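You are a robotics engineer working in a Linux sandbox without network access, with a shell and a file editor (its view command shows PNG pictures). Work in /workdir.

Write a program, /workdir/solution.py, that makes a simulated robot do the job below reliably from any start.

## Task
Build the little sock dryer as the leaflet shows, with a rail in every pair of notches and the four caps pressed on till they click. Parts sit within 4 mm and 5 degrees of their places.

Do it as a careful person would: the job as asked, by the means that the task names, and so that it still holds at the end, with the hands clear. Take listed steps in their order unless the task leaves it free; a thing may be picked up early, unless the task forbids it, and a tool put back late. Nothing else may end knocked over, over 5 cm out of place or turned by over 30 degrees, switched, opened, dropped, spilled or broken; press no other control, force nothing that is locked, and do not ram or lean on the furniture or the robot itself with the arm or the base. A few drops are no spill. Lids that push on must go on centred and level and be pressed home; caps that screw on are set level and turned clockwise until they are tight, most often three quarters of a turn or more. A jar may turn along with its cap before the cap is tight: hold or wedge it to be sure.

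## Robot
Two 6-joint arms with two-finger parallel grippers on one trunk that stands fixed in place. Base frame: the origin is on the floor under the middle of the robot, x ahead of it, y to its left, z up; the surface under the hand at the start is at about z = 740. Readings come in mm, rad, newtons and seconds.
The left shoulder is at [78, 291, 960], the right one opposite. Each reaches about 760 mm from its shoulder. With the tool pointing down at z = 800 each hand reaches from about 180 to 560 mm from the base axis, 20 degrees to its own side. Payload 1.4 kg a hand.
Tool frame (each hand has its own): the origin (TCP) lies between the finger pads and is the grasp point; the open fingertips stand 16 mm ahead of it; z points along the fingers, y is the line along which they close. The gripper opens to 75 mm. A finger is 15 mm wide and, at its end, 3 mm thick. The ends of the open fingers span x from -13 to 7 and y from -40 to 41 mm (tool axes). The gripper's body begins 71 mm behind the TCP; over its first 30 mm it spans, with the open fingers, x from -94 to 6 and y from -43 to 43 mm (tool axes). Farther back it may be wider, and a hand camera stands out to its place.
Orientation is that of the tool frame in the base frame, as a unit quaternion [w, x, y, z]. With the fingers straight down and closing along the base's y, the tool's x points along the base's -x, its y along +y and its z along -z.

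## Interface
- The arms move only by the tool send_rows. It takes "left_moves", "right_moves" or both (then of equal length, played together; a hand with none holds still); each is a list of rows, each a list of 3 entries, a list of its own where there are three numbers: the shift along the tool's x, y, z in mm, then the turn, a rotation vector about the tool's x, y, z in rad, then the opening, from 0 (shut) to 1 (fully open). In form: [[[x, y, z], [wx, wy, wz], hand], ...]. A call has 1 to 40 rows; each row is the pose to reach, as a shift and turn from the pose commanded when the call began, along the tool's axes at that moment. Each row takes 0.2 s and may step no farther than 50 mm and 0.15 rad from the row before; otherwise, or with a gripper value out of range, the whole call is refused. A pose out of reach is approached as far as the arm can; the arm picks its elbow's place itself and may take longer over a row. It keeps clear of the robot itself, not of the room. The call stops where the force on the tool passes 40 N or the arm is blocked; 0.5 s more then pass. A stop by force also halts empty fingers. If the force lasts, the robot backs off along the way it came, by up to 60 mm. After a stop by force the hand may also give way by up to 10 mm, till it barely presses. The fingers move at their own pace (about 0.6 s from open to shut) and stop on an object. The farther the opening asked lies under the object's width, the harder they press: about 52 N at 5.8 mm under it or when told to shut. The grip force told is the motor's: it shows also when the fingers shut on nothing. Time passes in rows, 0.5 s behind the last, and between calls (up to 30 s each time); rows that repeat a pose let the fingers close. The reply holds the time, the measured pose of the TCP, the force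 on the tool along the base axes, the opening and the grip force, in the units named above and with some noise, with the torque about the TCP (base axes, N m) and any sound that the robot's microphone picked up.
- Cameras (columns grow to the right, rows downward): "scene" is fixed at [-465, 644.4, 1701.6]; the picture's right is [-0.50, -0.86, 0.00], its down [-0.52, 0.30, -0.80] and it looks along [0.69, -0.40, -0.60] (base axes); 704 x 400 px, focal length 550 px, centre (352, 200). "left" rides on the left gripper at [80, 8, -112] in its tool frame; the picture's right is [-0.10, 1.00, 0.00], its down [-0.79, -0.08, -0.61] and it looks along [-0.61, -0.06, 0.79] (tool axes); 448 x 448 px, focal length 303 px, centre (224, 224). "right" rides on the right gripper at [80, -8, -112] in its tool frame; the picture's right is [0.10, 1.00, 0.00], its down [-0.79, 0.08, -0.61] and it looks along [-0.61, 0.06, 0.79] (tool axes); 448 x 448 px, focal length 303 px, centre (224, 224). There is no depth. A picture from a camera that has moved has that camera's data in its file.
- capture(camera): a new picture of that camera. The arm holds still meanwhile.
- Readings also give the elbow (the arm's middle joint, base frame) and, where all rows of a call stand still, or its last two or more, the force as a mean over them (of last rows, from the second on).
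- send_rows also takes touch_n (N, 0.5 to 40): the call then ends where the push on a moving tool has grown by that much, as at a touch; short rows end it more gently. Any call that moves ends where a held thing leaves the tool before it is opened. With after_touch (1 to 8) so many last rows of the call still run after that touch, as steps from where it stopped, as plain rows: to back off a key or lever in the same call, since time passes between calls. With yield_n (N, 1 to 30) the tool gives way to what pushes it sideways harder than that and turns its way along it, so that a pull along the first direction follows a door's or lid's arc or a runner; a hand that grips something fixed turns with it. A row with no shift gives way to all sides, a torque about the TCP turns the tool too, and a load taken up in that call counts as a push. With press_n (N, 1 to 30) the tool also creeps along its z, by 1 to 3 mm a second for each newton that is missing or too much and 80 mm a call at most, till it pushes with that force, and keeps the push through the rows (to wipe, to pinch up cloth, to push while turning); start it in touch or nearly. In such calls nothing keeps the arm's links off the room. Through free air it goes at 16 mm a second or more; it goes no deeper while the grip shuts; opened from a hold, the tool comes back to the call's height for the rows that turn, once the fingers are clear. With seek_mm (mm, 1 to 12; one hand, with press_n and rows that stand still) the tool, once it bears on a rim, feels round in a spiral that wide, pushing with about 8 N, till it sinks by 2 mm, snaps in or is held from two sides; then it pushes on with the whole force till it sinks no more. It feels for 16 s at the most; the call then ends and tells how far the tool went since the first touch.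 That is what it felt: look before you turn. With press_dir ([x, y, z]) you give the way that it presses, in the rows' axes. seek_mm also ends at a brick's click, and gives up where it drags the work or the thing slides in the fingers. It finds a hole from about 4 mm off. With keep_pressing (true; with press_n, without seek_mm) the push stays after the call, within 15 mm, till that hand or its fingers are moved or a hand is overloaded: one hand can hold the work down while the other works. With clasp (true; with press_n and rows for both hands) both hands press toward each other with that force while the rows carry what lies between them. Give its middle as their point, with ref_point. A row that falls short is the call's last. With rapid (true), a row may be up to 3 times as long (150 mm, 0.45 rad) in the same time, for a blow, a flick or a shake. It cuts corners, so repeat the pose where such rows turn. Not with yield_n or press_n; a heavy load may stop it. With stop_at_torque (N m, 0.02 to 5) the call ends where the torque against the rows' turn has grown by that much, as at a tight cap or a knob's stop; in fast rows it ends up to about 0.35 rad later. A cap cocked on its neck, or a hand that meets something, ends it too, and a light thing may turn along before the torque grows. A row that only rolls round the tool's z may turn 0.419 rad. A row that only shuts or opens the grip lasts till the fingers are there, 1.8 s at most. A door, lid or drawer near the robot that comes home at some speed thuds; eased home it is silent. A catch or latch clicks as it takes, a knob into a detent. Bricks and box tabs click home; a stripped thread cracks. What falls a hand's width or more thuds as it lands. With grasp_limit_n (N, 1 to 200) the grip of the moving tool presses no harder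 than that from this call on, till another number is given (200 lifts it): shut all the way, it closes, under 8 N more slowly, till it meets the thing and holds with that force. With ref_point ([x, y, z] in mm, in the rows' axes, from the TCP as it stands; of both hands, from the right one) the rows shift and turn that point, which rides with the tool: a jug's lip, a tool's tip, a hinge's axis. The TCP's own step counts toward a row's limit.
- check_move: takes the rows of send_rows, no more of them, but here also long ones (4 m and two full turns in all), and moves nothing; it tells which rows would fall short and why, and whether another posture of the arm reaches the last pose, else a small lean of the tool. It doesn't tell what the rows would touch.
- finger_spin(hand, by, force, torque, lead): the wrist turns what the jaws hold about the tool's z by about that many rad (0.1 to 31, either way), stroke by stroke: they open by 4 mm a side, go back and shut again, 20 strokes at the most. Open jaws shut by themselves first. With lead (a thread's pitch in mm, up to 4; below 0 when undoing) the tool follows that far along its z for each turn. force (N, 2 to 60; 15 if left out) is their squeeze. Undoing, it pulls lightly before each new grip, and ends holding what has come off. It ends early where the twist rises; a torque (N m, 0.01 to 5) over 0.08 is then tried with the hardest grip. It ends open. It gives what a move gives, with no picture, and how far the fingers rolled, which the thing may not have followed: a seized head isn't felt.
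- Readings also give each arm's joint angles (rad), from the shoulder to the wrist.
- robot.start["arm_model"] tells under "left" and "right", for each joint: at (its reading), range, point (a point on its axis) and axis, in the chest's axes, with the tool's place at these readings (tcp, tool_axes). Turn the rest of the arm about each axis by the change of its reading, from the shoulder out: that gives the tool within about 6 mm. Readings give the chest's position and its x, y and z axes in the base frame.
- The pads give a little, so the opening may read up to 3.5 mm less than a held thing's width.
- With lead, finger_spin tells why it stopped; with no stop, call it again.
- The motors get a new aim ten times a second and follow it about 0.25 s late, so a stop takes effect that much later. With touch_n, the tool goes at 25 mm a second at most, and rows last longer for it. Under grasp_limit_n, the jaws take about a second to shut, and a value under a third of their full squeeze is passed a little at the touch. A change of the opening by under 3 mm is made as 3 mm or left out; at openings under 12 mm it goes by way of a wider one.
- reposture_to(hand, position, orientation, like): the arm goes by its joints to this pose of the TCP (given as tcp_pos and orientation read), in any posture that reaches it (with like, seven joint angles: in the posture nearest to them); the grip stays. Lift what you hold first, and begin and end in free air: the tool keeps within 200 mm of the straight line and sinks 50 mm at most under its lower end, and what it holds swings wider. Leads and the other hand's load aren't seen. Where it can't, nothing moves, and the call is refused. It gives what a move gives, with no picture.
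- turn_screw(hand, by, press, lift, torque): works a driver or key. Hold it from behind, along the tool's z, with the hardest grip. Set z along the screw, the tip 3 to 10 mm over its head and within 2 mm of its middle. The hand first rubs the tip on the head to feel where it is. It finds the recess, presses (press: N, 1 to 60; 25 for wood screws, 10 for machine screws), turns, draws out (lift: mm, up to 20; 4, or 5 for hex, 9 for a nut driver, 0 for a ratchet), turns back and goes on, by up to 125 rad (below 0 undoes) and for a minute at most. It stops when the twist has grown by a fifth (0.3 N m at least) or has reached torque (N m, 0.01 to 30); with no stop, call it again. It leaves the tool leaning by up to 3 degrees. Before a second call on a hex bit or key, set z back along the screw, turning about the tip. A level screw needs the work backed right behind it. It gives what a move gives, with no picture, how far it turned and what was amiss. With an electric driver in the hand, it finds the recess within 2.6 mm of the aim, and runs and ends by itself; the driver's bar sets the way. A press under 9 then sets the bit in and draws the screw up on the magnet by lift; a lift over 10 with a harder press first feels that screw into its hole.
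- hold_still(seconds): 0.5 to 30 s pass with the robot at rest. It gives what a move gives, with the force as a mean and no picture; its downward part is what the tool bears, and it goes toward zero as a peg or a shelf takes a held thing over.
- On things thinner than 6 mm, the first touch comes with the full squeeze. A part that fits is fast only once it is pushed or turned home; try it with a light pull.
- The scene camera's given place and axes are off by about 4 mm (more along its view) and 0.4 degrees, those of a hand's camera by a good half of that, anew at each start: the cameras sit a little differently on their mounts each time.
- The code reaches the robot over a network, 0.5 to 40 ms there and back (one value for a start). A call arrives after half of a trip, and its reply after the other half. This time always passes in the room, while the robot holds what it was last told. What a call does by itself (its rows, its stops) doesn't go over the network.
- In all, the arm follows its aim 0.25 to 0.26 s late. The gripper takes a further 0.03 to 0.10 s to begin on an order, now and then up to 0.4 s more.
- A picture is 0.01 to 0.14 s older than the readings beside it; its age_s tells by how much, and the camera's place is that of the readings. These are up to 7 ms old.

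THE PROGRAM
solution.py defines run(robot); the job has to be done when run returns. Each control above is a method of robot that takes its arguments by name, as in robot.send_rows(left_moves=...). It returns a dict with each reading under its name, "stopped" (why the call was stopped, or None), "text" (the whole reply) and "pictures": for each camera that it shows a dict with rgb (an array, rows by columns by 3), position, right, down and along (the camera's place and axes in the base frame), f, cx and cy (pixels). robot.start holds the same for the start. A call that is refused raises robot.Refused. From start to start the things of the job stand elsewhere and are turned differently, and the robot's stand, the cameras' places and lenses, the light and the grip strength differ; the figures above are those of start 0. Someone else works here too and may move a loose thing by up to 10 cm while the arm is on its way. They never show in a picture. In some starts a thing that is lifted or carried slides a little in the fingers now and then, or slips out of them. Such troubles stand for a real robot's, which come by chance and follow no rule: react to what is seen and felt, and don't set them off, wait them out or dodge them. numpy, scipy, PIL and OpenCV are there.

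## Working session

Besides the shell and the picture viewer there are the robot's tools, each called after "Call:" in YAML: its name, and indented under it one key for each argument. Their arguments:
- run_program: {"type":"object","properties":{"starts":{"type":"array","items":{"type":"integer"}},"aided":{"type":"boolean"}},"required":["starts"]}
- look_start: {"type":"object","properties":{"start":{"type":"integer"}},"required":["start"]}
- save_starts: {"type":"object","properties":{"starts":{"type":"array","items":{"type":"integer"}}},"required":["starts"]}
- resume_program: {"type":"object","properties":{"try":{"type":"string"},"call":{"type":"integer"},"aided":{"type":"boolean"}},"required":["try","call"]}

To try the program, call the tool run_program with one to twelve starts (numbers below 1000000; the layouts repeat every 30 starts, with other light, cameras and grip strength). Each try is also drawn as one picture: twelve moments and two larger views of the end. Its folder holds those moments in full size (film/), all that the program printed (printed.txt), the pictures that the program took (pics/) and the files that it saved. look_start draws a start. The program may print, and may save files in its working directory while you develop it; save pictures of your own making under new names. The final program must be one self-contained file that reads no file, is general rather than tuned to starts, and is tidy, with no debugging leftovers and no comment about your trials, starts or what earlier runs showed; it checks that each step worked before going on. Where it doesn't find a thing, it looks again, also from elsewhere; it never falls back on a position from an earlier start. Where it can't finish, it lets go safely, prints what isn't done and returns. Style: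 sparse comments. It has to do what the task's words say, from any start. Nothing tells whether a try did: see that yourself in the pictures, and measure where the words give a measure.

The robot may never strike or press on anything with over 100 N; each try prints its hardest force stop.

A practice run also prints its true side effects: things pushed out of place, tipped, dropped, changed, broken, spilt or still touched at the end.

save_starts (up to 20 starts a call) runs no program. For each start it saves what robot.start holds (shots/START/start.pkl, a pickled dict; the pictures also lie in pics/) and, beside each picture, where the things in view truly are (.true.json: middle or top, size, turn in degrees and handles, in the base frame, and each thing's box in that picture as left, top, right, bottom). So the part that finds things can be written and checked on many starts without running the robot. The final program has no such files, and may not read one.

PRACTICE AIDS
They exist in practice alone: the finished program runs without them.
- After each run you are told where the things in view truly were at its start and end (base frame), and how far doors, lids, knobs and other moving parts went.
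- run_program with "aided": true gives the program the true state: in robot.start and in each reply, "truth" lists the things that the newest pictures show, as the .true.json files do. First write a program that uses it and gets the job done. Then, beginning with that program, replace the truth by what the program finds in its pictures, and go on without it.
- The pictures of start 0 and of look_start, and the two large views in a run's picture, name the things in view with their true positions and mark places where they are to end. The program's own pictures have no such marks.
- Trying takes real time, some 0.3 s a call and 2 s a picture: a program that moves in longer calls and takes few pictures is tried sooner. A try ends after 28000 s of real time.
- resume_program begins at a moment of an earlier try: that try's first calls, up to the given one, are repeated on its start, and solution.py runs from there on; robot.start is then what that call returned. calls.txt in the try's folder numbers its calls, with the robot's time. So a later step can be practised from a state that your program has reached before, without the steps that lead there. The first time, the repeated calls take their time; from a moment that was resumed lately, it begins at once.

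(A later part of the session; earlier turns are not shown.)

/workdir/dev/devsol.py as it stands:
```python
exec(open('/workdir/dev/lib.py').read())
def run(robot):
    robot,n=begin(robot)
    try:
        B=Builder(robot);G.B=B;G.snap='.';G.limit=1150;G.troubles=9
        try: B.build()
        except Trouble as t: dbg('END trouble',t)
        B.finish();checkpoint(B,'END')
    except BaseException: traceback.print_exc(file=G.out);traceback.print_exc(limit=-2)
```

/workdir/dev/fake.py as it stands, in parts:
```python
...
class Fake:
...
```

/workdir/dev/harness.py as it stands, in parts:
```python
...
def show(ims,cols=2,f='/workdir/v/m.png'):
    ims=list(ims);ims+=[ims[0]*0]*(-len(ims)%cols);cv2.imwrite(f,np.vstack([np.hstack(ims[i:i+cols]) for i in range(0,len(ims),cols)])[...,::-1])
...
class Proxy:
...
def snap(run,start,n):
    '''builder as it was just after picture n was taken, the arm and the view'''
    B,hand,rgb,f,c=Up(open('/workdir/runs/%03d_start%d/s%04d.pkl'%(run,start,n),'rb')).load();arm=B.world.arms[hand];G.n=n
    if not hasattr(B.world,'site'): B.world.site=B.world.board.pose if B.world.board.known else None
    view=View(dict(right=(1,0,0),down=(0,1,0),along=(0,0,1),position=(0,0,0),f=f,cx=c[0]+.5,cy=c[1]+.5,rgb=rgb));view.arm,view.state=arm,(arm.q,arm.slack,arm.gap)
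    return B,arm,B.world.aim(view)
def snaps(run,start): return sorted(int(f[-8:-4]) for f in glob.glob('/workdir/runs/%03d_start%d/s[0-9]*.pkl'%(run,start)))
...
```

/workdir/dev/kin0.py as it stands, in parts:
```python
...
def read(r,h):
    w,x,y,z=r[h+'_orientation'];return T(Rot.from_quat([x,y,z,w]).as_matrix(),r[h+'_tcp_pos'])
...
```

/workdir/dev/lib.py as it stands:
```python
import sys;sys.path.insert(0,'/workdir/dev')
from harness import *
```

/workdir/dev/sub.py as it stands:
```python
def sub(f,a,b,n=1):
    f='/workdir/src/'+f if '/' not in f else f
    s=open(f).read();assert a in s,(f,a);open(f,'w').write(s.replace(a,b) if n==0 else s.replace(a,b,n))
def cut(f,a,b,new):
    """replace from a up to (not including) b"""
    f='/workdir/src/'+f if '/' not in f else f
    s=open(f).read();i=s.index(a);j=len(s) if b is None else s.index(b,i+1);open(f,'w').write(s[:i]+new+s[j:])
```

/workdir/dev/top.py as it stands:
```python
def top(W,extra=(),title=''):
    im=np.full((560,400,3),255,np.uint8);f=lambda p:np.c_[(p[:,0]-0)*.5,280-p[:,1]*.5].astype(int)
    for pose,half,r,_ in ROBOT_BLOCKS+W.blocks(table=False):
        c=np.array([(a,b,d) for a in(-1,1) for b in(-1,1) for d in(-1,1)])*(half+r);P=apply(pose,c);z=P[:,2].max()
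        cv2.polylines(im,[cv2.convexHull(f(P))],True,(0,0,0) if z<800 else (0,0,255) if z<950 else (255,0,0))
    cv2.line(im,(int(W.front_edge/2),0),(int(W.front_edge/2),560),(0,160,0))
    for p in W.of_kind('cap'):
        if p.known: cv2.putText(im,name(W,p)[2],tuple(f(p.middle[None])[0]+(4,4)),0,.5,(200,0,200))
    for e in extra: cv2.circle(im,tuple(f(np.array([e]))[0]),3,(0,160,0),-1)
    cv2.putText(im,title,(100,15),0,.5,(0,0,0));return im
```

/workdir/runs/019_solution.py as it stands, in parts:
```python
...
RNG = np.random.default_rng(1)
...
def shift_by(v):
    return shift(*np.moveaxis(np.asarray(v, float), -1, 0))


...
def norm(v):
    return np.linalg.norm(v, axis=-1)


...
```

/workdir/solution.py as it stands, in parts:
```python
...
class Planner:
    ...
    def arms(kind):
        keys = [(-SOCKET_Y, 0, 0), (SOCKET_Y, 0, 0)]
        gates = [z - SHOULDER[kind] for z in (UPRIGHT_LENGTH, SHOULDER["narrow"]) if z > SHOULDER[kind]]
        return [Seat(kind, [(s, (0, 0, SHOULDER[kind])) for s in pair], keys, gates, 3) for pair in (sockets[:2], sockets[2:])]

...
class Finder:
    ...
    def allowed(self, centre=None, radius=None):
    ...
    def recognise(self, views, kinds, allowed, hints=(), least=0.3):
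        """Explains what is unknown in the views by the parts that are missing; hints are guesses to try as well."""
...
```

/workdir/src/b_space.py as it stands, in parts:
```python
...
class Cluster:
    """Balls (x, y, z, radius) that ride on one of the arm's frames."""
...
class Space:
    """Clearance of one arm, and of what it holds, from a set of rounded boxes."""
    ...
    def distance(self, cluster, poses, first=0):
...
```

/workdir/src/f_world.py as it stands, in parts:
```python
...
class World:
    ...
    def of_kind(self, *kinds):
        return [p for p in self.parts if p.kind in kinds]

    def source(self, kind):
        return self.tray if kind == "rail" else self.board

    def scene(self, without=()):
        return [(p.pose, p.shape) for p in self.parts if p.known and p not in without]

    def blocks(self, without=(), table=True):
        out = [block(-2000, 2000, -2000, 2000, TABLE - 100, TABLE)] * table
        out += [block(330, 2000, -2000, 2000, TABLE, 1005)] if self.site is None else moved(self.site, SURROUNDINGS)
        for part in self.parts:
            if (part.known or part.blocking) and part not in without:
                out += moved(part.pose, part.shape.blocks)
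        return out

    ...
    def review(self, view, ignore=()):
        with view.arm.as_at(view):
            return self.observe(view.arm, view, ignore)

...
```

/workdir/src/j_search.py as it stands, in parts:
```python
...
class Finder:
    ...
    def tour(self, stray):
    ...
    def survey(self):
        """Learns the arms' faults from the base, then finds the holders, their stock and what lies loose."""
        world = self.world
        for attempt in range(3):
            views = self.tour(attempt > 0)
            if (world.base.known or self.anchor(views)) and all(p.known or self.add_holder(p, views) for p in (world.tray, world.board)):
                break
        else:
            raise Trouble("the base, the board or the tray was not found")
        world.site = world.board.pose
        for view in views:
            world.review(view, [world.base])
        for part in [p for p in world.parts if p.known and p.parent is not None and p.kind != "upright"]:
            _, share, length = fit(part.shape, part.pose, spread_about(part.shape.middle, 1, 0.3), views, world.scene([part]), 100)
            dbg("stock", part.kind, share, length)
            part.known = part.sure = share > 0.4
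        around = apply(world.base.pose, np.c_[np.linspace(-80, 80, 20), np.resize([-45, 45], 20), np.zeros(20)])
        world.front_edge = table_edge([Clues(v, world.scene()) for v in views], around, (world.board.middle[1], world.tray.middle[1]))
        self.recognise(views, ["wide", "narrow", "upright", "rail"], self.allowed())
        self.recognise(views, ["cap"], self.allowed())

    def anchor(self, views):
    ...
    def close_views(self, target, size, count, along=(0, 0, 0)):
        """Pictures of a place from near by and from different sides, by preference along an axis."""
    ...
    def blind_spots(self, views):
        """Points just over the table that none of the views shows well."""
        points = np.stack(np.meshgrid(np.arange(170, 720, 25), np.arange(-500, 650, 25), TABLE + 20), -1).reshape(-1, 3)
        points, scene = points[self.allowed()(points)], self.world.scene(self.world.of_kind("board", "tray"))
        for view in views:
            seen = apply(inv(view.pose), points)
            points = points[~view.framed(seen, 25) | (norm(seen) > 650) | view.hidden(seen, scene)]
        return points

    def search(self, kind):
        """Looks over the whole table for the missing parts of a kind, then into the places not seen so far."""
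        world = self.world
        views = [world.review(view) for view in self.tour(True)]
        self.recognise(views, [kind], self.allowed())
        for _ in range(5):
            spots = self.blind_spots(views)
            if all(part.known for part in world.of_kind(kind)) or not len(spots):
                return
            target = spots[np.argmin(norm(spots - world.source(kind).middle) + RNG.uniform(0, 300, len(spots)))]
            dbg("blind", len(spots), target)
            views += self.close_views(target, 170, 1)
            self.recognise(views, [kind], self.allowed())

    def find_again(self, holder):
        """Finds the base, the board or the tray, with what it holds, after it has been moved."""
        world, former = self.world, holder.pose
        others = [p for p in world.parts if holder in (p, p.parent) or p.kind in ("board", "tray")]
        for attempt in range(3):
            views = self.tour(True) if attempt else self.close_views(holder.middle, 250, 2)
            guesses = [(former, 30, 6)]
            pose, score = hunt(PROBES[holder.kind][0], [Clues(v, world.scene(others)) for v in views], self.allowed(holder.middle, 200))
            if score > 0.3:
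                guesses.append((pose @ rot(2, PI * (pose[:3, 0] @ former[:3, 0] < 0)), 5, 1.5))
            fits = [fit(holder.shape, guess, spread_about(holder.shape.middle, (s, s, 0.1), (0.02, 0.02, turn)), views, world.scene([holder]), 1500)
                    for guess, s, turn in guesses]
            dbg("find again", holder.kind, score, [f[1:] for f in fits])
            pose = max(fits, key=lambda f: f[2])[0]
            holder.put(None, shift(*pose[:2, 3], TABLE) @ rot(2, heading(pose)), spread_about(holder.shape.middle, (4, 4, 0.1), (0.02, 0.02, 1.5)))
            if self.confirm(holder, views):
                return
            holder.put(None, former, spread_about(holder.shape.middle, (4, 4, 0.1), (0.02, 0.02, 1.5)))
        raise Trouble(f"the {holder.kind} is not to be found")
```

```bash
cat /tmp/p2a.txt /tmp/p2b.txt | cut -c1-200
```

```text
0 33s bL~25(w12,15>15) bL~19(w12,0>0) base [426. 155.] -14 | cR~30(w17,40>28) cR16(w17,0>90)
2 25s bL~11(w26,15>15) base [468.  63.] -63 | nR~25(w10,46>46) cR19(w17,10>100)
4 53s bL~10(w12,0>0) bL~5(w12,0>0) base [332. 121.] -20 | wL16(w26,52>52) cL~30(w17,50>15) cR~38(w17,30>35) cR21(w17,15>90)
6 45s bL~15(w26,0>0) base [410.  80.] 99 | cR18(w17,10>80) cR~21(w17,10>15)
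8 49s bL~2(w12,0>0) base [392.  35.] -40 | wR~30(w26,30>30) cR~21(w17,30>35) cR~26(w17,30>35) cR15(w17,0>90)
10 33s bL~16(w26,0>0) base [484.  22.] 154 | nR~25(w10,45>45) cR14(w17,20>70) cL~22(w17,50>15)
12 41s bL~10(w12,15>15) base [422.  96.] 120 | cL~20(w17,40>25)
14 62s bL~0(w12,0>0) base [343.  39.] -39 | wR~17(w12,18>18) cR14(w17,25>70) cR~21(w17,30>35) cL~27(w17,30>35) cR~22(w17,30>35)
16 47s bL~12(w26,0>0) base [329.  73.] -82 | cR~19(w17,10>15) cR~18(w17,10>15)
18 36s bL~9(w12,0>0) base [386. 116.] 162 | cL~20(w17,30>35)
20 45s bL~5(w12,0>0) base [398.  77.] -30 | nR15(w10,52>52) cL~23(w17,40>15) cR~29(w17,0>25) cL15(w17,10>80)
22 22s bL~10(w12,15>15) base [460.  90.] -41 |
24 53s bL~10(w12,0>0) base [391. 139.] 154 | cR~20(w17,10>10) cL~22(w17,30>35)
26 71s bL~9(w12,0>0) base [395. 129.] 151 | cR~27(w17,10>18) cR~23(w17,40>28) cL~20(w17,40>28)
28 37s bL~7(w12,0>0) bL~5(w12,0>0) base [335. 111.] -18 | cR~24(w17,30>35) cR~27(w17,25>20)
31 33s bL~2(w12,15>15) base [382.  58.] -43 | cR15(w17,33>60) cR~22(w17,10>10)
3 45s bL~5(w12,0>0) base [333. 137.] -29 | wL~21(w12,6>6) cL15(w17,30>60) cR~23(w17,30>35) cR~29(w17,25>15)
5 34s bL~18(w26,0>0) base [477.  41.] -16 | wR~30(w12,42>42) wR15(w10,52>52) nR~29(w12,0>0) nR17(w10,58>58) cR~23(w17,20>5)
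7 48s bL~4(w12,0>0) base [388.  84.] -34 | cL~22(w17,20>45) cL~24(w17,40>25)
9 79s bL~10(w12,0>0) base [391. 139.] 157 | wR~22(w12,6>6) cR~22(w17,30>35) cL~22(w17,40>28) cR~21(w17,20>5) cR~21(w17,30>35)
11 46s bL~8(w12,0>0) base [395. 133.] 141 | cL~20(w17,40>25) cL~21(w17,20>45)
13 60s bL~9(w12,0>0) base [397. 133.] -32 | wR~30(w12,36>36) cL~22(w17,20>45) cL~30(w17,30>37)
15 28s bR~3(w26,0>0) base [417.  -9.] -60 | cR~21(w17,30>35)
17 48s bL~16(w12,0>0) base [394. 186.] -23 | nR~31(w10,34>34) cR~22(w17,20>5) cR~25(w17,30>35)
19 45s bL~17(w12,15>15) base [450. 120.] 159 | wR~28(w10,26>26) cR~22(w17,40>25) cR~23(w17,30>35)
21 30s bL~14(w12,15>15) base [447. 132.] 145 | cR~28(w17,30>35) cR17(w17,18>80)
23 20s bL~10(w12,15>15) base [437.  96.] -55 | cL~25(w17,40>28)
25 44s bL~3(w12,0>0) base [392.  42.] 147 | nR~41(w10,38>38) cR17(w17,15>90) cR~23(w17,30>35) cR~24(w17,20>15)
27 41s bL~2(w12,15>15) base [377.  44.] -50 | cR~19(w17,0>25) cL~26(w17,15>0)
29 31s bL~9(w12,0>0) base [395. 124.] -25 | cL~22(w17,40>25)
```

```bash
cd /workdir && cat > /tmp/a.py <<'E'
exec(open('/workdir/dev/lib.py').read())
exec(open('/workdir/dev/top.py').read())
ns=[n for n in snaps(18,44) if 549<n<570];views=[]
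for n in ns:
    B,a,v=snap(18,44,n);views.append(v)
W=B.world
for v in views: v.arm=W.arms[v.arm.hand]
sp=B.finder.blind_spots(views);print(len(sp))
B.finder.recognise(views,['cap'],B.finder.allowed())
ns=snaps(18,44)[:8];views=[]
for n in ns:
    b,a,v=snap(18,44,n);views.append(v)
b,_,_=snap(18,44,27);sp2=b.finder.blind_spots(views)
show([top(W,sp),top(b.world,sp2)],2)
E
python3 /tmp/a.py; cp dev/devsol.py solution.py; timeout 300 python3 dev/fake.py 14 2>&1 | tail -5 | cut -c1-200
```

```text
152
[568] guess cap 0.66/54 [ 175.1 -150.7  750.5] [ 0.1 -0.   1. ] yaw 71
[568] guess cap 0.43/40 [ 174.9 -149.2  750. ] [-1.  -0.   0.2] yaw 77
[568] guess cap 0.67/54 [ 175.5 -150.8  748.8] [ 0.   0.2 -1. ] yaw 160
Not in place: 4 x upright
Not in place: 2 x wide arm
Not in place: 8 x rail
Not in place: 2 x narrow arm
Not in place: 4 x cap
```

View /workdir/v/m.png

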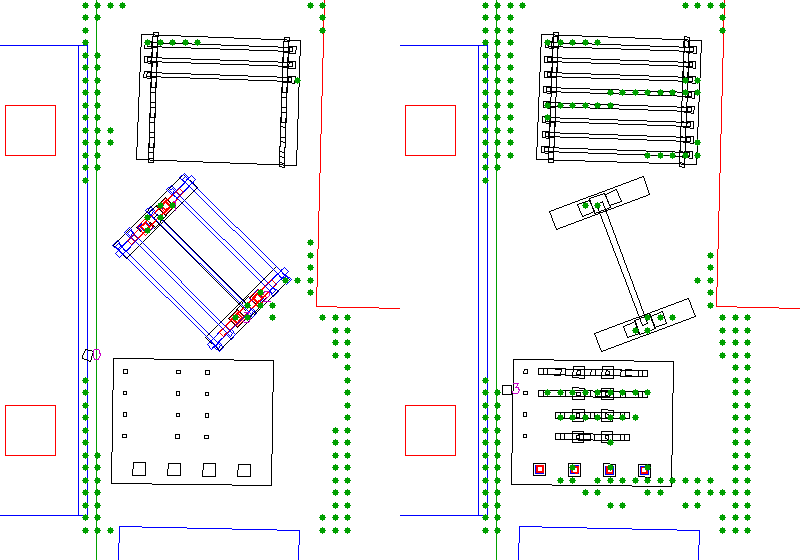

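```bash
cd /workdir && cat > /tmp/e.py <<'E'
exec(open('/workdir/dev/sub.py').read())
cut('j_search.py','    def search(self, kind):','    def find_again','''    def sweep(self, views, kinds):
        """Seeks the missing parts of some kinds in the views, and then in the places that these do not show."""
        world = self.world
        for looks_left in range(4, -1, -1):
            self.recognise(views, kinds, self.allowed())
            missing, spots = [part for part in world.of_kind(*kinds) if not part.known], self.blind_spots(views)
            if not (looks_left and missing and len(spots)):
                return
            target = spots[np.argmin(norm(spots - world.source(missing[0].kind).middle) + RNG.uniform(0, 200, len(spots)))]
            dbg("blind", len(spots), target)
            views += self.close_views(target, 170, 1)

    def search(self, kind):
        self.sweep([self.world.review(view) for view in self.tour(True)], [kind])

''')
sub('j_search.py','''        self.recognise(views, ["wide", "narrow", "upright", "rail"], self.allowed())
        self.recognise(views, ["cap"], self.allowed())
''','''        self.sweep(views, ["wide", "narrow", "upright", "rail"])
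        self.sweep(views, ["cap"])
''')
sub('j_search.py','''        points, scene = points[self.allowed()(points)], self.world.scene(self.world.of_kind("board", "tray"))
        for view in views:''','''        points, scene = points[self.allowed()(points)], self.world.scene(self.world.of_kind("board", "tray"))
        points = points[Space("left", self.world.blocks(table=False)).distance(Cluster(6, [0, 0, 0, 0]), shift_by(points), 1) > 3]
        for view in views:''')
E
python3 /tmp/e.py; python3 /tmp/a.py | head -2; cat dev/fake.py | head -30
```

```text
136
[568] guess cap 0.66/54 [ 175.1 -150.7  750.5] [ 0.1 -0.   1. ] yaw 71
# ideal stand-in robot with blank pictures, to catch plain errors before a real run
exec(open('/workdir/dev/lib.py').read())
class Fake:
    class Refused(Exception): pass
    def __init__(s,n):
        s.start=pickle.load(open(f'/workdir/shots/{n}/start.pkl','rb'));W=World(s);s.q={h:a.q for h,a in W.arms.items()};s.c=dict(s.q);s.m={h:a.mount for h,a in W.arms.items()};s.g={h:75 for h in HANDS}
    def reply(s):
        r={'stopped':None,'text':''}
        for h,q in s.q.items():
            T=fk(h,q);k=SIDE[h];r[h+'_tcp_pos']=T[:3,3];r[h+'_orientation']=np.roll(Rotation.from_matrix(T[:3,:3]).as_quat(),1);r[h+'_finger_gap']=s.g[h];r[h+'_contact_force']=[0,0,0]
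            r[h+'_joint angles']=[-k*q[0],q[1],0,q[2]+PI/2,q[3]+PI/2,k*q[4]+PI/2,k*q[5]]
        return r
    def reposture_to(s,hand,like=0,**k): s.c[hand]=s.q[hand];return s.reply()
    def send_rows(s,**k):
        for h in HANDS:
            T=fk(h,s.c[h])
            for r in k.get(h+'_moves',[]):
                s.c[h]=ik(h,T@twist(np.r_[r[0],r[1]]));s.q[h]=np.clip(s.q[h],s.c[h]-FRICTION_LAG,s.c[h]+FRICTION_LAG);s.g[h]=max(r[2]*75,11)
        return s.reply()
    def capture(s,camera):
        T=fk(camera,s.q[camera])@s.m[camera];p=dict(s.start['pictures'][camera]);p.update(rgb=p['rgb']*0+100,position=T[:3,3],right=T[:3,0],down=T[:3,1],along=T[:3,2]);return {'pictures':{camera:p}}
n=int(sys.argv[1]);os.makedirs(f'/tmp/start{n}',exist_ok=True);os.chdir(f'/tmp/start{n}');exec(open('/workdir/solution.py').read());run(Fake(n))Traceback (most recent call last):
  File "/tmp/a.py", line 9, in <module>
    B.finder.recognise(views,['cap'],B.finder.allowed())
    ~~~~~~~~~~~~~~~~~~^^^^^^^^^^^^^^^^^^^^^^^^^^^^^^^^^^
  File "/workdir/src/j_search.py", line 117, in recognise
    best = self.best_fit(guesses, views, least)
  File "/workdir/src/j_search.py", line 101, in best_fit
    dbg_fits(fits)
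    ~~~~~~~~^^^^^^
  File "/workdir/dev/harness.py", line 31, in dbg_fits
    for pose,share,length,p in fits: core.dbg('guess',p.kind,'%.2f/%d'%(share,length),apply(pose,p.shape.middle),pose[2,:3],'yaw %.0f'%(heading(pose)/DEG))
                                     ~~~~~~~~^^^^^^^^^^^^^^^^^^^^^^^^^^^^^^^^^^^^^^^^^^^^^^^^^^^^^^^^^^^^^^^^^^^^^^^^^^^^^^^^^^^^^^^^^^^^^^^^^^^^^^^^^^^^^^
  File "/workdir/dev/harness.py", line 13, in dbg
    print('[%d]'%G.n,*[np.round(x,2) if isinstance(x,float) else x for x in a],file=G.out,flush=True)
    ~~~~~^^^^^^^^^^^^^^^^^^^^^^^^^^^^^^^^^^^^^^^^^^^^^^^^^^^^^^^^^^^^^^^^^^^^^^^^^^^^^^^^^^^^^^^^^^^^
BrokenPipeError: [Errno 32] Broken pipe
Exception ignored on flushing sys.stdout:
BrokenPipeError: [Errno 32] Broken pipe
```

```bash
cd /workdir && cat > /tmp/a.py <<'E'
src=open('/workdir/dev/fake.py').read().split("n=int(sys.argv")[0];exec(src)
B,a,v=snap(18,44,568);W=B.world
for s in sum(B.steps,[]): s.leeway=3
F=Fake(14);Proxy.real=F
for h,arm in W.arms.items(): F.q[h]=F.c[h]=arm.q;arm.synced=False;F.m[h]=arm.mount
core.dbg_view=lambda *a:0
for p in W.of_kind('cap'):
    if p.seat is None: p.known=False
t=time.time();B.finder.search('cap');print(time.time()-t,G.n)
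E
python3 /tmp/a.py 2>&1 | grep -v travel | tail -8 | cut -c1-150; cp -r src runs/021_src
```

```text
[588] blind 129 [ 170. -275.  760.]
[590] blind 112 [ 670. -350.  760.]
[592] blind 89 [ 195. -450.  760.]
[594] blind 84 [570. -50. 760.]
11.391730785369873 596
```

Call:
run_program:
  starts: [74,61,64,66,75,82,86,87,89,68]

```text
start 74: the program ran to its end; ended at 1660 s after 731 calls; force stops 0; side effects: none; picture: runs/021_start74/film.png
truly, at the start (base frame, mm): dryer base middle [452.0, 43.0, 760.0], turned -69.0 degrees; drying rail middle [442.0, 475.0, 771.0], turned -1.0 degrees; drying rail middle [442.0, 445.0, 771.0], turned -1.0 degrees; drying rail middle [441.0, 415.0, 771.0], turned -1.0 degrees; drying rail middle [440.0, 385.0, 771.0], turned -1.0 degrees; drying rail middle [440.0, 355.0, 771.0], turned -1.0 degrees; drying rail middle [439.0, 325.0, 771.0], turned -1.0 degrees; drying rail middle [438.0, 295.0, 771.0], turned -1.0 degrees; drying rail middle [438.0, 265.0, 771.0], turned -1.0 degrees; dryer upright middle [290.0, -370.0, 876.0], turned -90.0 degrees; dryer upright middle [360.0, -370.0, 876.0], turned -90.0 degrees; dryer upright middle [430.0, -370.0, 876.0], turned -90.0 degrees; dryer upright middle [500.0, -370.0, 876.0], turned -90.0 degrees; wide dryer arm middle [395.0, -175.0, 764.0], turned 0.0 degrees; wide dryer arm middle [395.0, -218.0, 764.0], turned 0.0 degrees; narrow dryer arm middle [395.0, -261.0, 764.0], turned 0.0 degrees
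truly, at the end (base frame, mm): dryer base middle [375.0, 38.0, 760.0], turned -47.0 degrees; drying rail middle [420.0, 78.0, 980.0], turned -47.0 degrees; drying rail middle [374.0, 39.0, 980.0], turned -47.0 degrees; drying rail middle [332.0, -3.0, 980.0], turned -47.0 degrees; drying rail middle [332.0, -3.0, 880.0], turned -47.0 degrees; drying rail middle [376.0, 37.0, 880.0], turned -47.0 degrees; drying rail middle [419.0, 79.0, 880.0], turned -47.0 degrees; drying rail middle [445.0, 103.0, 880.0], turned -47.0 degrees; drying rail middle [306.0, -27.0, 880.0], turned -47.0 degrees; dryer upright middle [308.0, 153.0, 873.0], turned -20.0 degrees; dryer upright middle [485.0, -38.0, 873.0], turned -49.0 degrees; dryer upright middle [265.0, 114.0, 873.0], turned -17.0 degrees; dryer upright middle [442.0, -77.0, 873.0], turned -49.0 degrees; wide dryer arm middle [287.0, 133.0, 876.0], turned 43.0 degrees; wide dryer arm middle [464.0, -57.0, 876.0], turned 43.0 degrees; narrow dryer arm middle [287.0, 134.0, 976.0], turned 43.0 degrees
The sock dryer is built.

start 61: the program ran to its end; ended at 1518 s after 681 calls; force stops 0; side effects: none; picture: runs/021_start61/film.png
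truly, at the start (base frame, mm): dryer base middle [497.0, 45.0, 760.0], turned -87.0 degrees; drying rail middle [480.0, 487.0, 771.0], turned -13.0 degrees; drying rail middle [473.0, 458.0, 771.0], turned -13.0 degrees; drying rail middle [466.0, 429.0, 771.0], turned -13.0 degrees; drying rail middle [459.0, 400.0, 771.0], turned -13.0 degrees; drying rail middle [452.0, 370.0, 771.0], turned -13.0 degrees; drying rail middle [445.0, 341.0, 771.0], turned -13.0 degrees; drying rail middle [438.0, 312.0, 771.0], turned -13.0 degrees; drying rail middle [431.0, 283.0, 771.0], turned -13.0 degrees; dryer upright middle [340.0, -370.0, 876.0], turned -90.0 degrees; dryer upright middle [410.0, -370.0, 876.0], turned -90.0 degrees; dryer upright middle [480.0, -370.0, 876.0], turned -90.0 degrees; dryer upright middle [550.0, -370.0, 876.0], turned -90.0 degrees; wide dryer arm middle [445.0, -175.0, 764.0], turned 0.0 degrees; wide dryer arm middle [445.0, -218.0, 764.0], turned 0.0 degrees; narrow dryer arm middle [445.0, -261.0, 764.0], turned 0.0 degrees
truly, at the end (base frame, mm): dryer base middle [407.0, 50.0, 760.0], turned -37.0 degrees; drying rail middle [407.0, 50.0, 880.0], turned -37.0 degrees; drying rail middle [444.0, 98.0, 980.0], turned -37.0 degrees; drying rail middle [370.0, 3.0, 980.0], turned -37.0 degrees; drying rail middle [408.0, 50.0, 980.0], turned -37.0 degrees; drying rail middle [372.0, 2.0, 880.0], turned -37.0 degrees; drying rail middle [445.0, 97.0, 880.0], turned -37.0 degrees; drying rail middle [350.0, -25.0, 880.0], turned -37.0 degrees; drying rail middle [466.0, 125.0, 880.0], turned -37.0 degrees; dryer upright middle [529.0, -6.0, 873.0], turned -37.0 degrees; dryer upright middle [321.0, 152.0, 873.0], turned -25.0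 degrees; dryer upright middle [494.0, -52.0, 873.0], turned -52.0 degrees; dryer upright middle [286.0, 106.0, 873.0], turned -4.0 degrees; wide dryer arm middle [511.0, -29.0, 876.0], turned 53.0 degrees; wide dryer arm middle [304.0, 129.0, 876.0], turned 53.0 degrees; narrow dryer arm middle [303.0, 129.0, 976.0], turned 53.0 degrees
The sock dryer is built.

start 64: the program ran to its end; ended at 1702 s after 724 calls; force stops 0; side effects: none; picture: runs/021_start64/film.png
truly, at the start (base frame, mm): dryer base middle [494.0, 122.0, 760.0], turned -88.0 degrees; drying rail middle [430.0, 652.0, 771.0], turned 2.0 degrees; drying rail middle [431.0, 622.0, 771.0], turned 2.0 degrees; drying rail middle [432.0, 592.0, 771.0], turned 2.0 degrees; drying rail middle [433.0, 562.0, 771.0], turned 2.0 degrees; drying rail middle [434.0, 532.0, 771.0], turned 2.0 degrees; drying rail middle [435.0, 502.0, 771.0], turned 2.0 degrees; drying rail middle [436.0, 472.0, 771.0], turned 2.0 degrees; drying rail middle [436.0, 442.0, 771.0], turned 2.0 degrees; dryer upright middle [290.0, -270.0, 876.0], turned -90.0 degrees; dryer upright middle [360.0, -270.0, 876.0], turned -90.0 degrees; dryer upright middle [430.0, -270.0, 876.0], turned -90.0 degrees; dryer upright middle [500.0, -270.0, 876.0], turned -90.0 degrees; wide dryer arm middle [395.0, -75.0, 764.0], turned 0.0 degrees; wide dryer arm middle [395.0, -118.0, 764.0], turned 0.0 degrees; narrow dryer arm middle [395.0, -161.0, 764.0], turned 0.0 degrees
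truly, at the end (base frame, mm): dryer base middle [367.0, 138.0, 760.0], turned -35.0 degrees; drying rail middle [401.0, 187.0, 980.0], turned -34.0 degrees; drying rail middle [332.0, 89.0, 980.0], turned -35.0 degrees; drying rail middle [366.0, 138.0, 980.0], turned -34.0 degrees; drying rail middle [333.0, 88.0, 880.0], turned -34.0 degrees; drying rail middle [400.0, 188.0, 880.0], turned -35.0 degrees; drying rail middle [313.0, 60.0, 880.0], turned -35.0 degrees; drying rail middle [420.0, 216.0, 880.0], turned -35.0 degrees; drying rail middle [366.0, 138.0, 880.0], turned -35.0 degrees; dryer upright middle [490.0, 88.0, 873.0], turned -48.0 degrees; dryer upright middle [276.0, 235.0, 873.0], turned -92.0 degrees; dryer upright middle [457.0, 40.0, 873.0], turned -47.0 degrees; dryer upright middle [243.0, 187.0, 873.0], turned -22.0 degrees; wide dryer arm middle [260.0, 211.0, 876.0], turned 55.0 degrees; wide dryer arm middle [474.0, 64.0, 876.0], turned 55.0 degrees; narrow dryer arm middle [474.0, 64.0, 976.0], turned 56.0 degrees
The sock dryer is built.

start 66: the program ran to its end; ended at 1646 s after 719 calls; force stops 0; side effects: none; picture: runs/021_start66/film.png
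truly, at the start (base frame, mm): dryer base middle [589.0, 72.0, 760.0], turned 96.0 degrees; drying rail middle [461.0, 529.0, 771.0], turned 21.0 degrees; drying rail middle [471.0, 501.0, 771.0], turned 21.0 degrees; drying rail middle [482.0, 472.0, 771.0], turned 21.0 degrees; drying rail middle [493.0, 444.0, 771.0], turned 21.0 degrees; drying rail middle [503.0, 416.0, 771.0], turned 21.0 degrees; drying rail middle [514.0, 388.0, 771.0], turned 21.0 degrees; drying rail middle [525.0, 360.0, 771.0], turned 21.0 degrees; drying rail middle [535.0, 332.0, 771.0], turned 21.0 degrees; dryer upright middle [390.0, -320.0, 876.0], turned -90.0 degrees; dryer upright middle [460.0, -320.0, 876.0], turned -90.0 degrees; dryer upright middle [530.0, -320.0, 876.0], turned -90.0 degrees; dryer upright middle [600.0, -320.0, 876.0], turned -90.0 degrees; wide dryer arm middle [495.0, -125.0, 764.0], turned 0.0 degrees; wide dryer arm middle [495.0, -168.0, 764.0], turned 0.0 degrees; narrow dryer arm middle [495.0, -211.0, 764.0], turned 0.0 degrees
truly, at the end (base frame, mm): dryer base middle [456.0, 93.0, 760.0], turned 116.0 degrees; drying rail middle [510.0, 120.0, 880.0], turned -64.0 degrees; drying rail middle [456.0, 94.0, 880.0], turned -64.0 degrees; drying rail middle [542.0, 134.0, 880.0], turned -64.0 degrees; drying rail middle [402.0, 67.0, 880.0], turned -64.0 degrees; drying rail middle [371.0, 52.0, 880.0], turned -64.0 degrees; drying rail middle [510.0, 120.0, 980.0], turned -64.0 degrees; drying rail middle [456.0, 94.0, 980.0], turned -64.0 degrees; drying rail middle [402.0, 68.0, 980.0], turned -64.0 degrees; dryer upright middle [425.0, 223.0, 873.0], turned -95.0 degrees; dryer upright middle [373.0, 198.0, 873.0], turned -33.0 degrees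; dryer upright middle [539.0, -11.0, 873.0], turned -64.0 degrees; dryer upright middle [487.0, -36.0, 873.0], turned -64.0 degrees; wide dryer arm middle [399.0, 210.0, 876.0], turned 25.0 degrees; wide dryer arm middle [513.0, -24.0, 876.0], turned 26.0 degrees; narrow dryer arm middle [400.0, 210.0, 976.0], turned 26.0 degrees
The sock dryer is built.

start 75: the program ran to its end; ended at 1473 s after 682 calls; force stops 0; side effects: none; picture: runs/021_start75/film.png
truly, at the start (base frame, mm): dryer base middle [546.0, 12.0, 760.0], turned -100.0 degrees; drying rail middle [524.0, 505.0, 771.0], turned -2.0 degrees; drying rail middle [524.0, 475.0, 771.0], turned -2.0 degrees; drying rail middle [523.0, 445.0, 771.0], turned -2.0 degrees; drying rail middle [522.0, 415.0, 771.0], turned -2.0 degrees; drying rail middle [521.0, 385.0, 771.0], turned -2.0 degrees; drying rail middle [520.0, 355.0, 771.0], turned -2.0 degrees; drying rail middle [520.0, 325.0, 771.0], turned -2.0 degrees; drying rail middle [519.0, 295.0, 771.0], turned -2.0 degrees; dryer upright middle [409.0, -428.0, 876.0], turned -85.0 degrees; dryer upright middle [478.0, -422.0, 876.0], turned -85.0 degrees; dryer upright middle [548.0, -416.0, 876.0], turned -85.0 degrees; dryer upright middle [618.0, -410.0, 876.0], turned -85.0 degrees; wide dryer arm middle [496.0, -225.0, 764.0], turned 5.0 degrees; wide dryer arm middle [500.0, -267.0, 764.0], turned 5.0 degrees; narrow dryer arm middle [504.0, -310.0, 764.0], turned 5.0 degrees
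truly, at the end (base frame, mm): dryer base middle [449.0, 18.0, 760.0], turned -59.0 degrees; drying rail middle [450.0, 17.0, 980.0], turned -59.0 degrees; drying rail middle [499.0, 51.0, 880.0], turned -59.0 degrees; drying rail middle [500.0, 50.0, 980.0], turned -59.0 degrees; drying rail middle [398.0, -13.0, 980.0], turned -59.0 degrees; drying rail middle [368.0, -32.0, 880.0], turned -59.0 degrees; drying rail middle [398.0, -13.0, 880.0], turned -59.0 degrees; drying rail middle [449.0, 18.0, 880.0], turned -59.0 degrees; drying rail middle [530.0, 68.0, 880.0], turned -59.0 degrees; dryer upright middle [407.0, 144.0, 873.0], turned -13.0 degrees; dryer upright middle [541.0, -78.0, 873.0], turned -47.0 degrees; dryer upright middle [357.0, 114.0, 873.0], turned -14.0 degrees; dryer upright middle [492.0, -108.0, 873.0], turned -47.0 degrees; wide dryer arm middle [517.0, -93.0, 876.0], turned 32.0 degrees; wide dryer arm middle [382.0, 129.0, 876.0], turned 31.0 degrees; narrow dryer arm middle [382.0, 129.0, 976.0], turned 31.0 degrees
The sock dryer is built.

start 82: the program ran to its end; ended at 1877 s after 852 calls; force stops 0; side effects: none; picture: runs/021_start82/film.png
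truly, at the start (base frame, mm): dryer base middle [560.0, 106.0, 760.0], turned -75.0 degrees; drying rail middle [485.0, 615.0, 771.0], turned 6.0 degrees; drying rail middle [488.0, 586.0, 771.0], turned 6.0 degrees; drying rail middle [491.0, 556.0, 771.0], turned 6.0 degrees; drying rail middle [494.0, 526.0, 771.0], turned 6.0 degrees; drying rail middle [497.0, 496.0, 771.0], turned 6.0 degrees; drying rail middle [500.0, 466.0, 771.0], turned 6.0 degrees; drying rail middle [503.0, 436.0, 771.0], turned 6.0 degrees; drying rail middle [506.0, 406.0, 771.0], turned 6.0 degrees; dryer upright middle [390.0, -320.0, 876.0], turned -90.0 degrees; dryer upright middle [460.0, -320.0, 876.0], turned -90.0 degrees; dryer upright middle [530.0, -320.0, 876.0], turned -90.0 degrees; dryer upright middle [600.0, -320.0, 876.0], turned -90.0 degrees; wide dryer arm middle [495.0, -125.0, 764.0], turned 0.0 degrees; wide dryer arm middle [495.0, -168.0, 764.0], turned 0.0 degrees; narrow dryer arm middle [495.0, -211.0, 764.0], turned 0.0 degrees
truly, at the end (base frame, mm): dryer base middle [473.0, 89.0, 760.0], turned -44.0 degrees; drying rail middle [485.0, 615.0, 771.0], turned 6.0 degrees; drying rail middle [488.0, 586.0, 771.0], turned 6.0 degrees; drying rail middle [491.0, 556.0, 771.0], turned 6.0 degrees; drying rail middle [406.0, 21.0, 880.0], turned -44.0 degrees; drying rail middle [430.0, 47.0, 880.0], turned -44.0 degrees; drying rail middle [472.0, 90.0, 880.0], turned -44.0 degrees; drying rail middle [513.0, 134.0, 880.0], turned -44.0 degrees; drying rail middle [537.0, 159.0, 880.0], turned -44.0 degrees; dryer upright middle [586.0, 19.0, 873.0], turned -58.0 degrees; dryer upright middle [401.0, 201.0, 873.0], turned -30.0 degrees; dryer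 upright middle [546.0, -23.0, 873.0], turned -59.0 degrees; dryer upright middle [360.0, 159.0, 873.0], turned -25.0 degrees; wide dryer arm middle [566.0, -2.0, 876.0], turned 46.0 degrees; wide dryer arm middle [380.0, 180.0, 876.0], turned 46.0 degrees; narrow dryer arm middle [566.0, -2.0, 976.0], turned 46.0 degrees
Traceback (most recent call last):
  File "/workdir/src/e_arm.py", line 199, in call
    reply = getattr(self.robot, control)(**arguments)
  File "/workdir/dev/harness.py", line 45, in f
    if G.n>G.limit or G.troubles<0: raise Abort
                                    ^^^^^^^^^^^
harness.Abort

start 86: the program ran to its end; ended at 1821 s after 761 calls; force stops 0; side effects: none; picture: runs/021_start86/film.png
truly, at the start (base frame, mm): dryer base middle [476.0, 124.0, 760.0], turned 164.0 degrees; drying rail middle [412.0, 622.0, 771.0], turned 6.0 degrees; drying rail middle [415.0, 592.0, 771.0], turned 6.0 degrees; drying rail middle [418.0, 562.0, 771.0], turned 6.0 degrees; drying rail middle [421.0, 532.0, 771.0], turned 6.0 degrees; drying rail middle [424.0, 502.0, 771.0], turned 6.0 degrees; drying rail middle [427.0, 473.0, 771.0], turned 6.0 degrees; drying rail middle [430.0, 443.0, 771.0], turned 6.0 degrees; drying rail middle [433.0, 413.0, 771.0], turned 6.0 degrees; dryer upright middle [340.0, -270.0, 876.0], turned -90.0 degrees; dryer upright middle [410.0, -270.0, 876.0], turned -90.0 degrees; dryer upright middle [480.0, -270.0, 876.0], turned -90.0 degrees; dryer upright middle [550.0, -270.0, 876.0], turned -90.0 degrees; wide dryer arm middle [445.0, -75.0, 764.0], turned 0.0 degrees; wide dryer arm middle [445.0, -118.0, 764.0], turned 0.0 degrees; narrow dryer arm middle [445.0, -161.0, 764.0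], turned 0.0 degrees
truly, at the end (base frame, mm): dryer base middle [435.0, 126.0, 760.0], turned 148.0 degrees; drying rail middle [402.0, 75.0, 980.0], turned -32.0 degrees; drying rail middle [466.0, 177.0, 980.0], turned -32.0 degrees; drying rail middle [434.0, 126.0, 980.0], turned -32.0 degrees; drying rail middle [404.0, 74.0, 880.0], turned -32.0 degrees; drying rail middle [385.0, 45.0, 880.0], turned -32.0 degrees; drying rail middle [436.0, 125.0, 880.0], turned -32.0 degrees; drying rail middle [466.0, 177.0, 880.0], turned -32.0 degrees; drying rail middle [486.0, 206.0, 880.0], turned -32.0 degrees; dryer upright middle [560.0, 81.0, 873.0], turned -47.0 degrees; dryer upright middle [340.0, 220.0, 873.0], turned -107.0 degrees; dryer upright middle [529.0, 32.0, 873.0], turned -47.0 degrees; dryer upright middle [309.0, 170.0, 873.0], turned -31.0 degrees; wide dryer arm middle [545.0, 56.0, 876.0], turned 58.0 degrees; wide dryer arm middle [325.0, 195.0, 876.0], turned 58.0 degrees; narrow dryer arm middle [545.0, 56.0, 976.0], turned 58.0 degrees
The sock dryer is built.

start 87: the program ran to its end; ended at 1682 s after 756 calls; force stops 0; side effects: none; picture: runs/021_start87/film.png
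truly, at the start (base frame, mm): dryer base middle [541.0, 67.0, 760.0], turned -85.0 degrees; drying rail middle [496.0, 505.0, 771.0], turned -6.0 degrees; drying rail middle [492.0, 475.0, 771.0], turned -6.0 degrees; drying rail middle [489.0, 445.0, 771.0], turned -6.0 degrees; drying rail middle [486.0, 415.0, 771.0], turned -6.0 degrees; drying rail middle [482.0, 385.0, 771.0], turned -6.0 degrees; drying rail middle [479.0, 355.0, 771.0], turned -6.0 degrees; drying rail middle [476.0, 326.0, 771.0], turned -6.0 degrees; drying rail middle [472.0, 296.0, 771.0], turned -6.0 degrees; dryer upright middle [340.0, -370.0, 876.0], turned -90.0 degrees; dryer upright middle [410.0, -370.0, 876.0], turned -90.0 degrees; dryer upright middle [480.0, -370.0, 876.0], turned -90.0 degrees; dryer upright middle [550.0, -370.0, 876.0], turned -90.0 degrees; wide dryer arm middle [445.0, -175.0, 764.0], turned 0.0 degrees; wide dryer arm middle [445.0, -218.0, 764.0], turned 0.0 degrees; narrow dryer arm middle [445.0, -261.0, 764.0], turned 0.0 degrees
truly, at the end (base frame, mm): dryer base middle [419.0, 39.0, 760.0], turned -41.0 degrees; drying rail middle [419.0, 39.0, 880.0], turned -41.0 degrees; drying rail middle [459.0, 84.0, 980.0], turned -41.0 degrees; drying rail middle [419.0, 39.0, 980.0], turned -41.0 degrees; drying rail middle [380.0, -7.0, 980.0], turned -41.0 degrees; drying rail middle [381.0, -7.0, 880.0], turned -41.0 degrees; drying rail middle [358.0, -33.0, 880.0], turned -41.0 degrees; drying rail middle [458.0, 85.0, 880.0], turned -41.0 degrees; drying rail middle [482.0, 111.0, 880.0], turned -41.0 degrees; dryer upright middle [537.0, -24.0, 873.0], turned -39.0 degrees; dryer upright middle [339.0, 145.0, 873.0], turned -10.0 degrees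; dryer upright middle [499.0, -68.0, 873.0], turned -42.0 degrees; dryer upright middle [302.0, 101.0, 873.0], turned -10.0 degrees; wide dryer arm middle [321.0, 124.0, 876.0], turned 50.0 degrees; wide dryer arm middle [518.0, -46.0, 876.0], turned 50.0 degrees; narrow dryer arm middle [518.0, -46.0, 976.0], turned 49.0 degrees
The sock dryer is built.

start 89: the program ran to its end; ended at 1607 s after 708 calls; force stops 0; side effects: none; picture: runs/021_start89/film.png
truly, at the start (base frame, mm): dryer base middle [508.0, 170.0, 760.0], turned 7.0 degrees; drying rail middle [457.0, 600.0, 771.0], turned 11.0 degrees; drying rail middle [463.0, 571.0, 771.0], turned 11.0 degrees; drying rail middle [468.0, 541.0, 771.0], turned 11.0 degrees; drying rail middle [474.0, 512.0, 771.0], turned 11.0 degrees; drying rail middle [480.0, 482.0, 771.0], turned 11.0 degrees; drying rail middle [486.0, 453.0, 771.0], turned 11.0 degrees; drying rail middle [492.0, 423.0, 771.0], turned 11.0 degrees; drying rail middle [498.0, 394.0, 771.0], turned 11.0 degrees; dryer upright middle [352.0, -276.0, 876.0], turned -88.0 degrees; dryer upright middle [422.0, -273.0, 876.0], turned -88.0 degrees; dryer upright middle [492.0, -270.0, 876.0], turned -88.0 degrees; dryer upright middle [561.0, -267.0, 876.0], turned -88.0 degrees; wide dryer arm middle [448.0, -77.0, 764.0], turned 2.0 degrees; wide dryer arm middle [386.0, -229.0, 764.0], turned 177.0 degrees; narrow dryer arm middle [452.0, -163.0, 764.0], turned 2.0 degrees
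truly, at the end (base frame, mm): dryer base middle [412.0, 124.0, 760.0], turned -23.0 degrees; drying rail middle [411.0, 124.0, 880.0], turned -23.0 degrees; drying rail middle [388.0, 69.0, 980.0], turned -23.0 degrees; drying rail middle [411.0, 124.0, 980.0], turned -23.0 degrees; drying rail middle [435.0, 179.0, 980.0], turned -23.0 degrees; drying rail middle [436.0, 179.0, 880.0], turned -24.0 degrees; drying rail middle [449.0, 211.0, 880.0], turned -23.0 degrees; drying rail middle [388.0, 69.0, 880.0], turned -23.0 degrees; drying rail middle [374.0, 37.0, 880.0], turned -23.0 degrees; dryer upright middle [543.0, 99.0, 873.0], turned -55.0 degrees; dryer upright middle [520.0, 46.0, 873.0], turned -54.0 degrees; dryer upright middle [305.0, 202.0, 873.0], turned -24.0 degrees; dryer upright middle [281.0, 149.0, 873.0], turned -23.0 degrees; wide dryer arm middle [531.0, 72.0, 876.0], turned 66.0 degrees; wide dryer arm middle [293.0, 175.0, 876.0], turned -114.0 degrees; narrow dryer arm middle [532.0, 72.0, 976.0], turned 67.0 degrees
The sock dryer is built.

start 68: the program ran to its end; ended at 1790 s after 794 calls; force stops 0; side effects: none; picture: runs/021_start68/film.png
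truly, at the start (base frame, mm): dryer base middle [486.0, 63.0, 760.0], turned -78.0 degrees; drying rail middle [431.0, 546.0, 771.0], turned 3.0 degrees; drying rail middle [432.0, 516.0, 771.0], turned 3.0 degrees; drying rail middle [434.0, 486.0, 771.0], turned 3.0 degrees; drying rail middle [436.0, 456.0, 771.0], turned 3.0 degrees; drying rail middle [437.0, 426.0, 771.0], turned 3.0 degrees; drying rail middle [439.0, 397.0, 771.0], turned 3.0 degrees; drying rail middle [440.0, 367.0, 771.0], turned 3.0 degrees; drying rail middle [442.0, 337.0, 771.0], turned 3.0 degrees; dryer upright middle [342.0, -365.0, 876.0], turned -91.0 degrees; dryer upright middle [412.0, -366.0, 876.0], turned -90.0 degrees; dryer upright middle [482.0, -368.0, 876.0], turned -91.0 degrees; dryer upright middle [552.0, -370.0, 876.0], turned -91.0 degrees; wide dryer arm middle [451.0, -171.0, 764.0], turned -1.0 degrees; wide dryer arm middle [632.0, -341.0, 752.0], turned -92.0 degrees; narrow dryer arm middle [449.0, -259.0, 764.0], turned -1.0 degrees
truly, at the end (base frame, mm): dryer base middle [430.0, 45.0, 760.0], turned -46.0 degrees; drying rail middle [474.0, 86.0, 980.0], turned -46.0 degrees; drying rail middle [430.0, 46.0, 980.0], turned -46.0 degrees; drying rail middle [387.0, 4.0, 980.0], turned -46.0 degrees; drying rail middle [361.0, -20.0, 880.0], turned -46.0 degrees; drying rail middle [387.0, 4.0, 880.0], turned -46.0 degrees; drying rail middle [430.0, 45.0, 880.0], turned -46.0 degrees; drying rail middle [474.0, 86.0, 880.0], turned -46.0 degrees; drying rail middle [499.0, 110.0, 880.0], turned -46.0 degrees; dryer upright middle [541.0, -29.0, 873.0], turned -47.0 degrees; dryer upright middle [362.0, 159.0, 873.0], turned -15.0 degrees;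 dryer upright middle [499.0, -69.0, 873.0], turned -46.0 degrees; dryer upright middle [319.0, 119.0, 873.0], turned -32.0 degrees; wide dryer arm middle [520.0, -49.0, 876.0], turned 44.0 degrees; wide dryer arm middle [340.0, 139.0, 876.0], turned 43.0 degrees; narrow dryer arm middle [340.0, 139.0, 976.0], turned 43.0 degrees
The sock dryer is built.
```

```bash
cd /workdir; for s in 74 61 64 66 75 86 87 89 68; do echo "== $s: $(grep -E 'TROUBLE|STUCK|thud|STOPPED|far from' runs/021_start$s/log.txt | cut -c1-60 | tr '\n' ';')"; done; W=150 dev/lg 021 82 | tail -n 42
```

```text
== 74: [190] TROUBLE the wide was not gripped;[426] STUCK 36.0;[571] TROUBLE the cap is not where it was;
== 61: [399] STUCK 36.0;
== 64: [450] STUCK 36.0;[460] STUCK 36.0;[559] STOPPED stopped in row 6 (right hand): the arm was blo;[561] STOPPED stopped in row 8 (right hand): the arm was blo;
== 66: [189] STUCK 100.0;
== 75: [218] STUCK 100.0;[407] STUCK 36.0;
== 86: [219] STUCK 100.0;[466] TROUBLE the cap is not where it was;[539] TROUBLE the cap was not gripped;[549] TROUBLE the cap is not where it was;[620] STOPPED stopped in row 7 (right hand): the arm was blo;
== 87: [419] STUCK 36.0;[429] STUCK 36.0;[548] STUCK 9.5;[646] TROUBLE the cap is not home;
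== 89: [151] STUCK 31.9;
== 68: [205] TROUBLE the wide was not gripped;[533] STOPPED stopped in row 7 (right hand): the arm was blo;[535] STOPPED stopped in row 8 (right hand): the arm was blo;[537] STOPPED stopped in row 10 (right hand): the arm was bl;[543] TROUBLE the cap is not home;[631] TROUBLE the cap cannot be seen over its place;[638] TROUBLE the cap cannot be seen over its place;[646] TROUBLE the cap cannot be seen over its place;
[239] MOVE right wi0  cost 4.6 w 12 tilt 36>36 at [84.7  0.  22. ] to [366.8 180.6 862.9]
[273] MOVE left ra0  cost 1.5 w 8 tilt 12>19 at [3.7 1.4 5.2] to [526.8 157.1 879.9]
[304] MOVE left ra1  cost 1.5 w 8 tilt 12>12 at [ 3.7 -0.   5.3] to [502.2 132.1 879.9]
[331] MOVE left ra2  cost 2.3 w 8 tilt 12>46 at [3.7 3.8 3.8] to [460.   89.4 880. ]
[361] MOVE left ra3  cost 1.5 w 8 tilt 12>19 at [3.7 1.4 5.2] to [417.7  46.8 880.2]
[390] MOVE left ra4  cost 1.4 w 8 tilt 12>12 at [ 3.7 -0.   5.3] to [393.5  21.5 880.1]
[425] NOTE audit [4, 4, 4, 4, 4] [1.3 1.4 1.  0.9 0.9]
[425] MOVE right na1  cost 4.1 w 12 tilt 42>42 at [61.2  0.  21.3] to [553.1  -2.4 963.1]
[452] MOVE right na0  cost 4.0 w 12 tilt 36>36 at [60.7  0.  22. ] to [367.1 180.6 962.8]
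[508] MOVE left ca2  cost 10.8 w 17 tilt 50>50 at [ 6.6  6.6 15.5] to [573.2  18.2 989.5]
[540] STOPPED stopped in row 7 (left hand): the arm was blocked; the commanded pose is now the measured one
[540] REPLY stopped in row 7 (left hand) the arm was blocked; the commanded pose is now the measured one
[542] STOPPED stopped in row 8 (left hand): the arm was blocked; the commanded pose is now the measured one
[542] REPLY heard snap
[542] REPLY stopped in row 8 (left hand) the arm was blocked; the commanded pose is now the measured one
[546] MOVE left ca1  cost 3.8 w 17 tilt 20>20 at [ 4.1  4.1 19.5] to [387.2 201.2 989.3]
[571] STUCK 9.5
[583] REPLY heard snap
[586] MOVE right ca0  cost 9.5 w 17 tilt 40>40 at [ 2.2  8.1 17.1] to [532.1 -23.2 989.5]
[611] REPLY heard snap
[614] MOVE left ca3  cost 3.6 w 17 tilt 20>20 at [ 4.1  4.1 19.5] to [346.6 160.9 989.3]
[644] TROUBLE the cap is not home
[644] MOVE left ca3  cost 15.7 w 17 tilt 9>10 at [ 4.1  1.1 20.4] to [347.9 159.3 989.3]
[651] REPLY heard snap
[665] TROUBLE the cap is not home
[665] MOVE left ca3  cost 17.5 w 17 tilt 19>20 at [ 0.  -0.  18.4] to [347.3 159.9 989.2]
[689] TROUBLE the cap is not home
[689] MOVE left ca3  cost 20.6 w 17 tilt 42>40 at [ 5.9 -5.9 17.1] to [347.1 159.7 989.3]
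[713] TROUBLE the cap is not home
[713] MOVE left ca3  cost 23.0 w 17 tilt 10>10 at [ 4.1  1.1 20.4] to [347.7 158.9 989.3]
[735] TROUBLE the cap is not home
[735] MOVE left ca3  cost 24.7 w 17 tilt 19>20 at [ 0.  -0.  18.4] to [347.2 159.9 989.3]
[759] TROUBLE the cap is not home
[759] MOVE left ca3  cost 27.8 w 17 tilt 49>50 at [ 0.   3.8 17.4] to [348.3 158.5 989.3]
[785] TROUBLE the cap is not home
[785] MOVE left ca3  cost 28.4 w 17 tilt 49>50 at [ 2.4  9.  15.5] to [347.2 159.5 989.4]
[807] TROUBLE the cap is not home
[807] MOVE left ca3  cost 31.2 w 17 tilt 10>10 at [ 4.1  1.1 20.4] to [346.9 159.5 989.4]
[828] TROUBLE the cap is not home
[828] MOVE left ca3  cost 33.4 w 17 tilt 19>20 at [ 0.  -0.  18.4] to [346.5 160.1 989.3]
[852] TROUBLE the cap is not home
[852] MOVE left ca3  cost 34.7 w 17 tilt 70>70 at [ 2.7  9.9 12.1] to [346.8 159.5 989.4]
```

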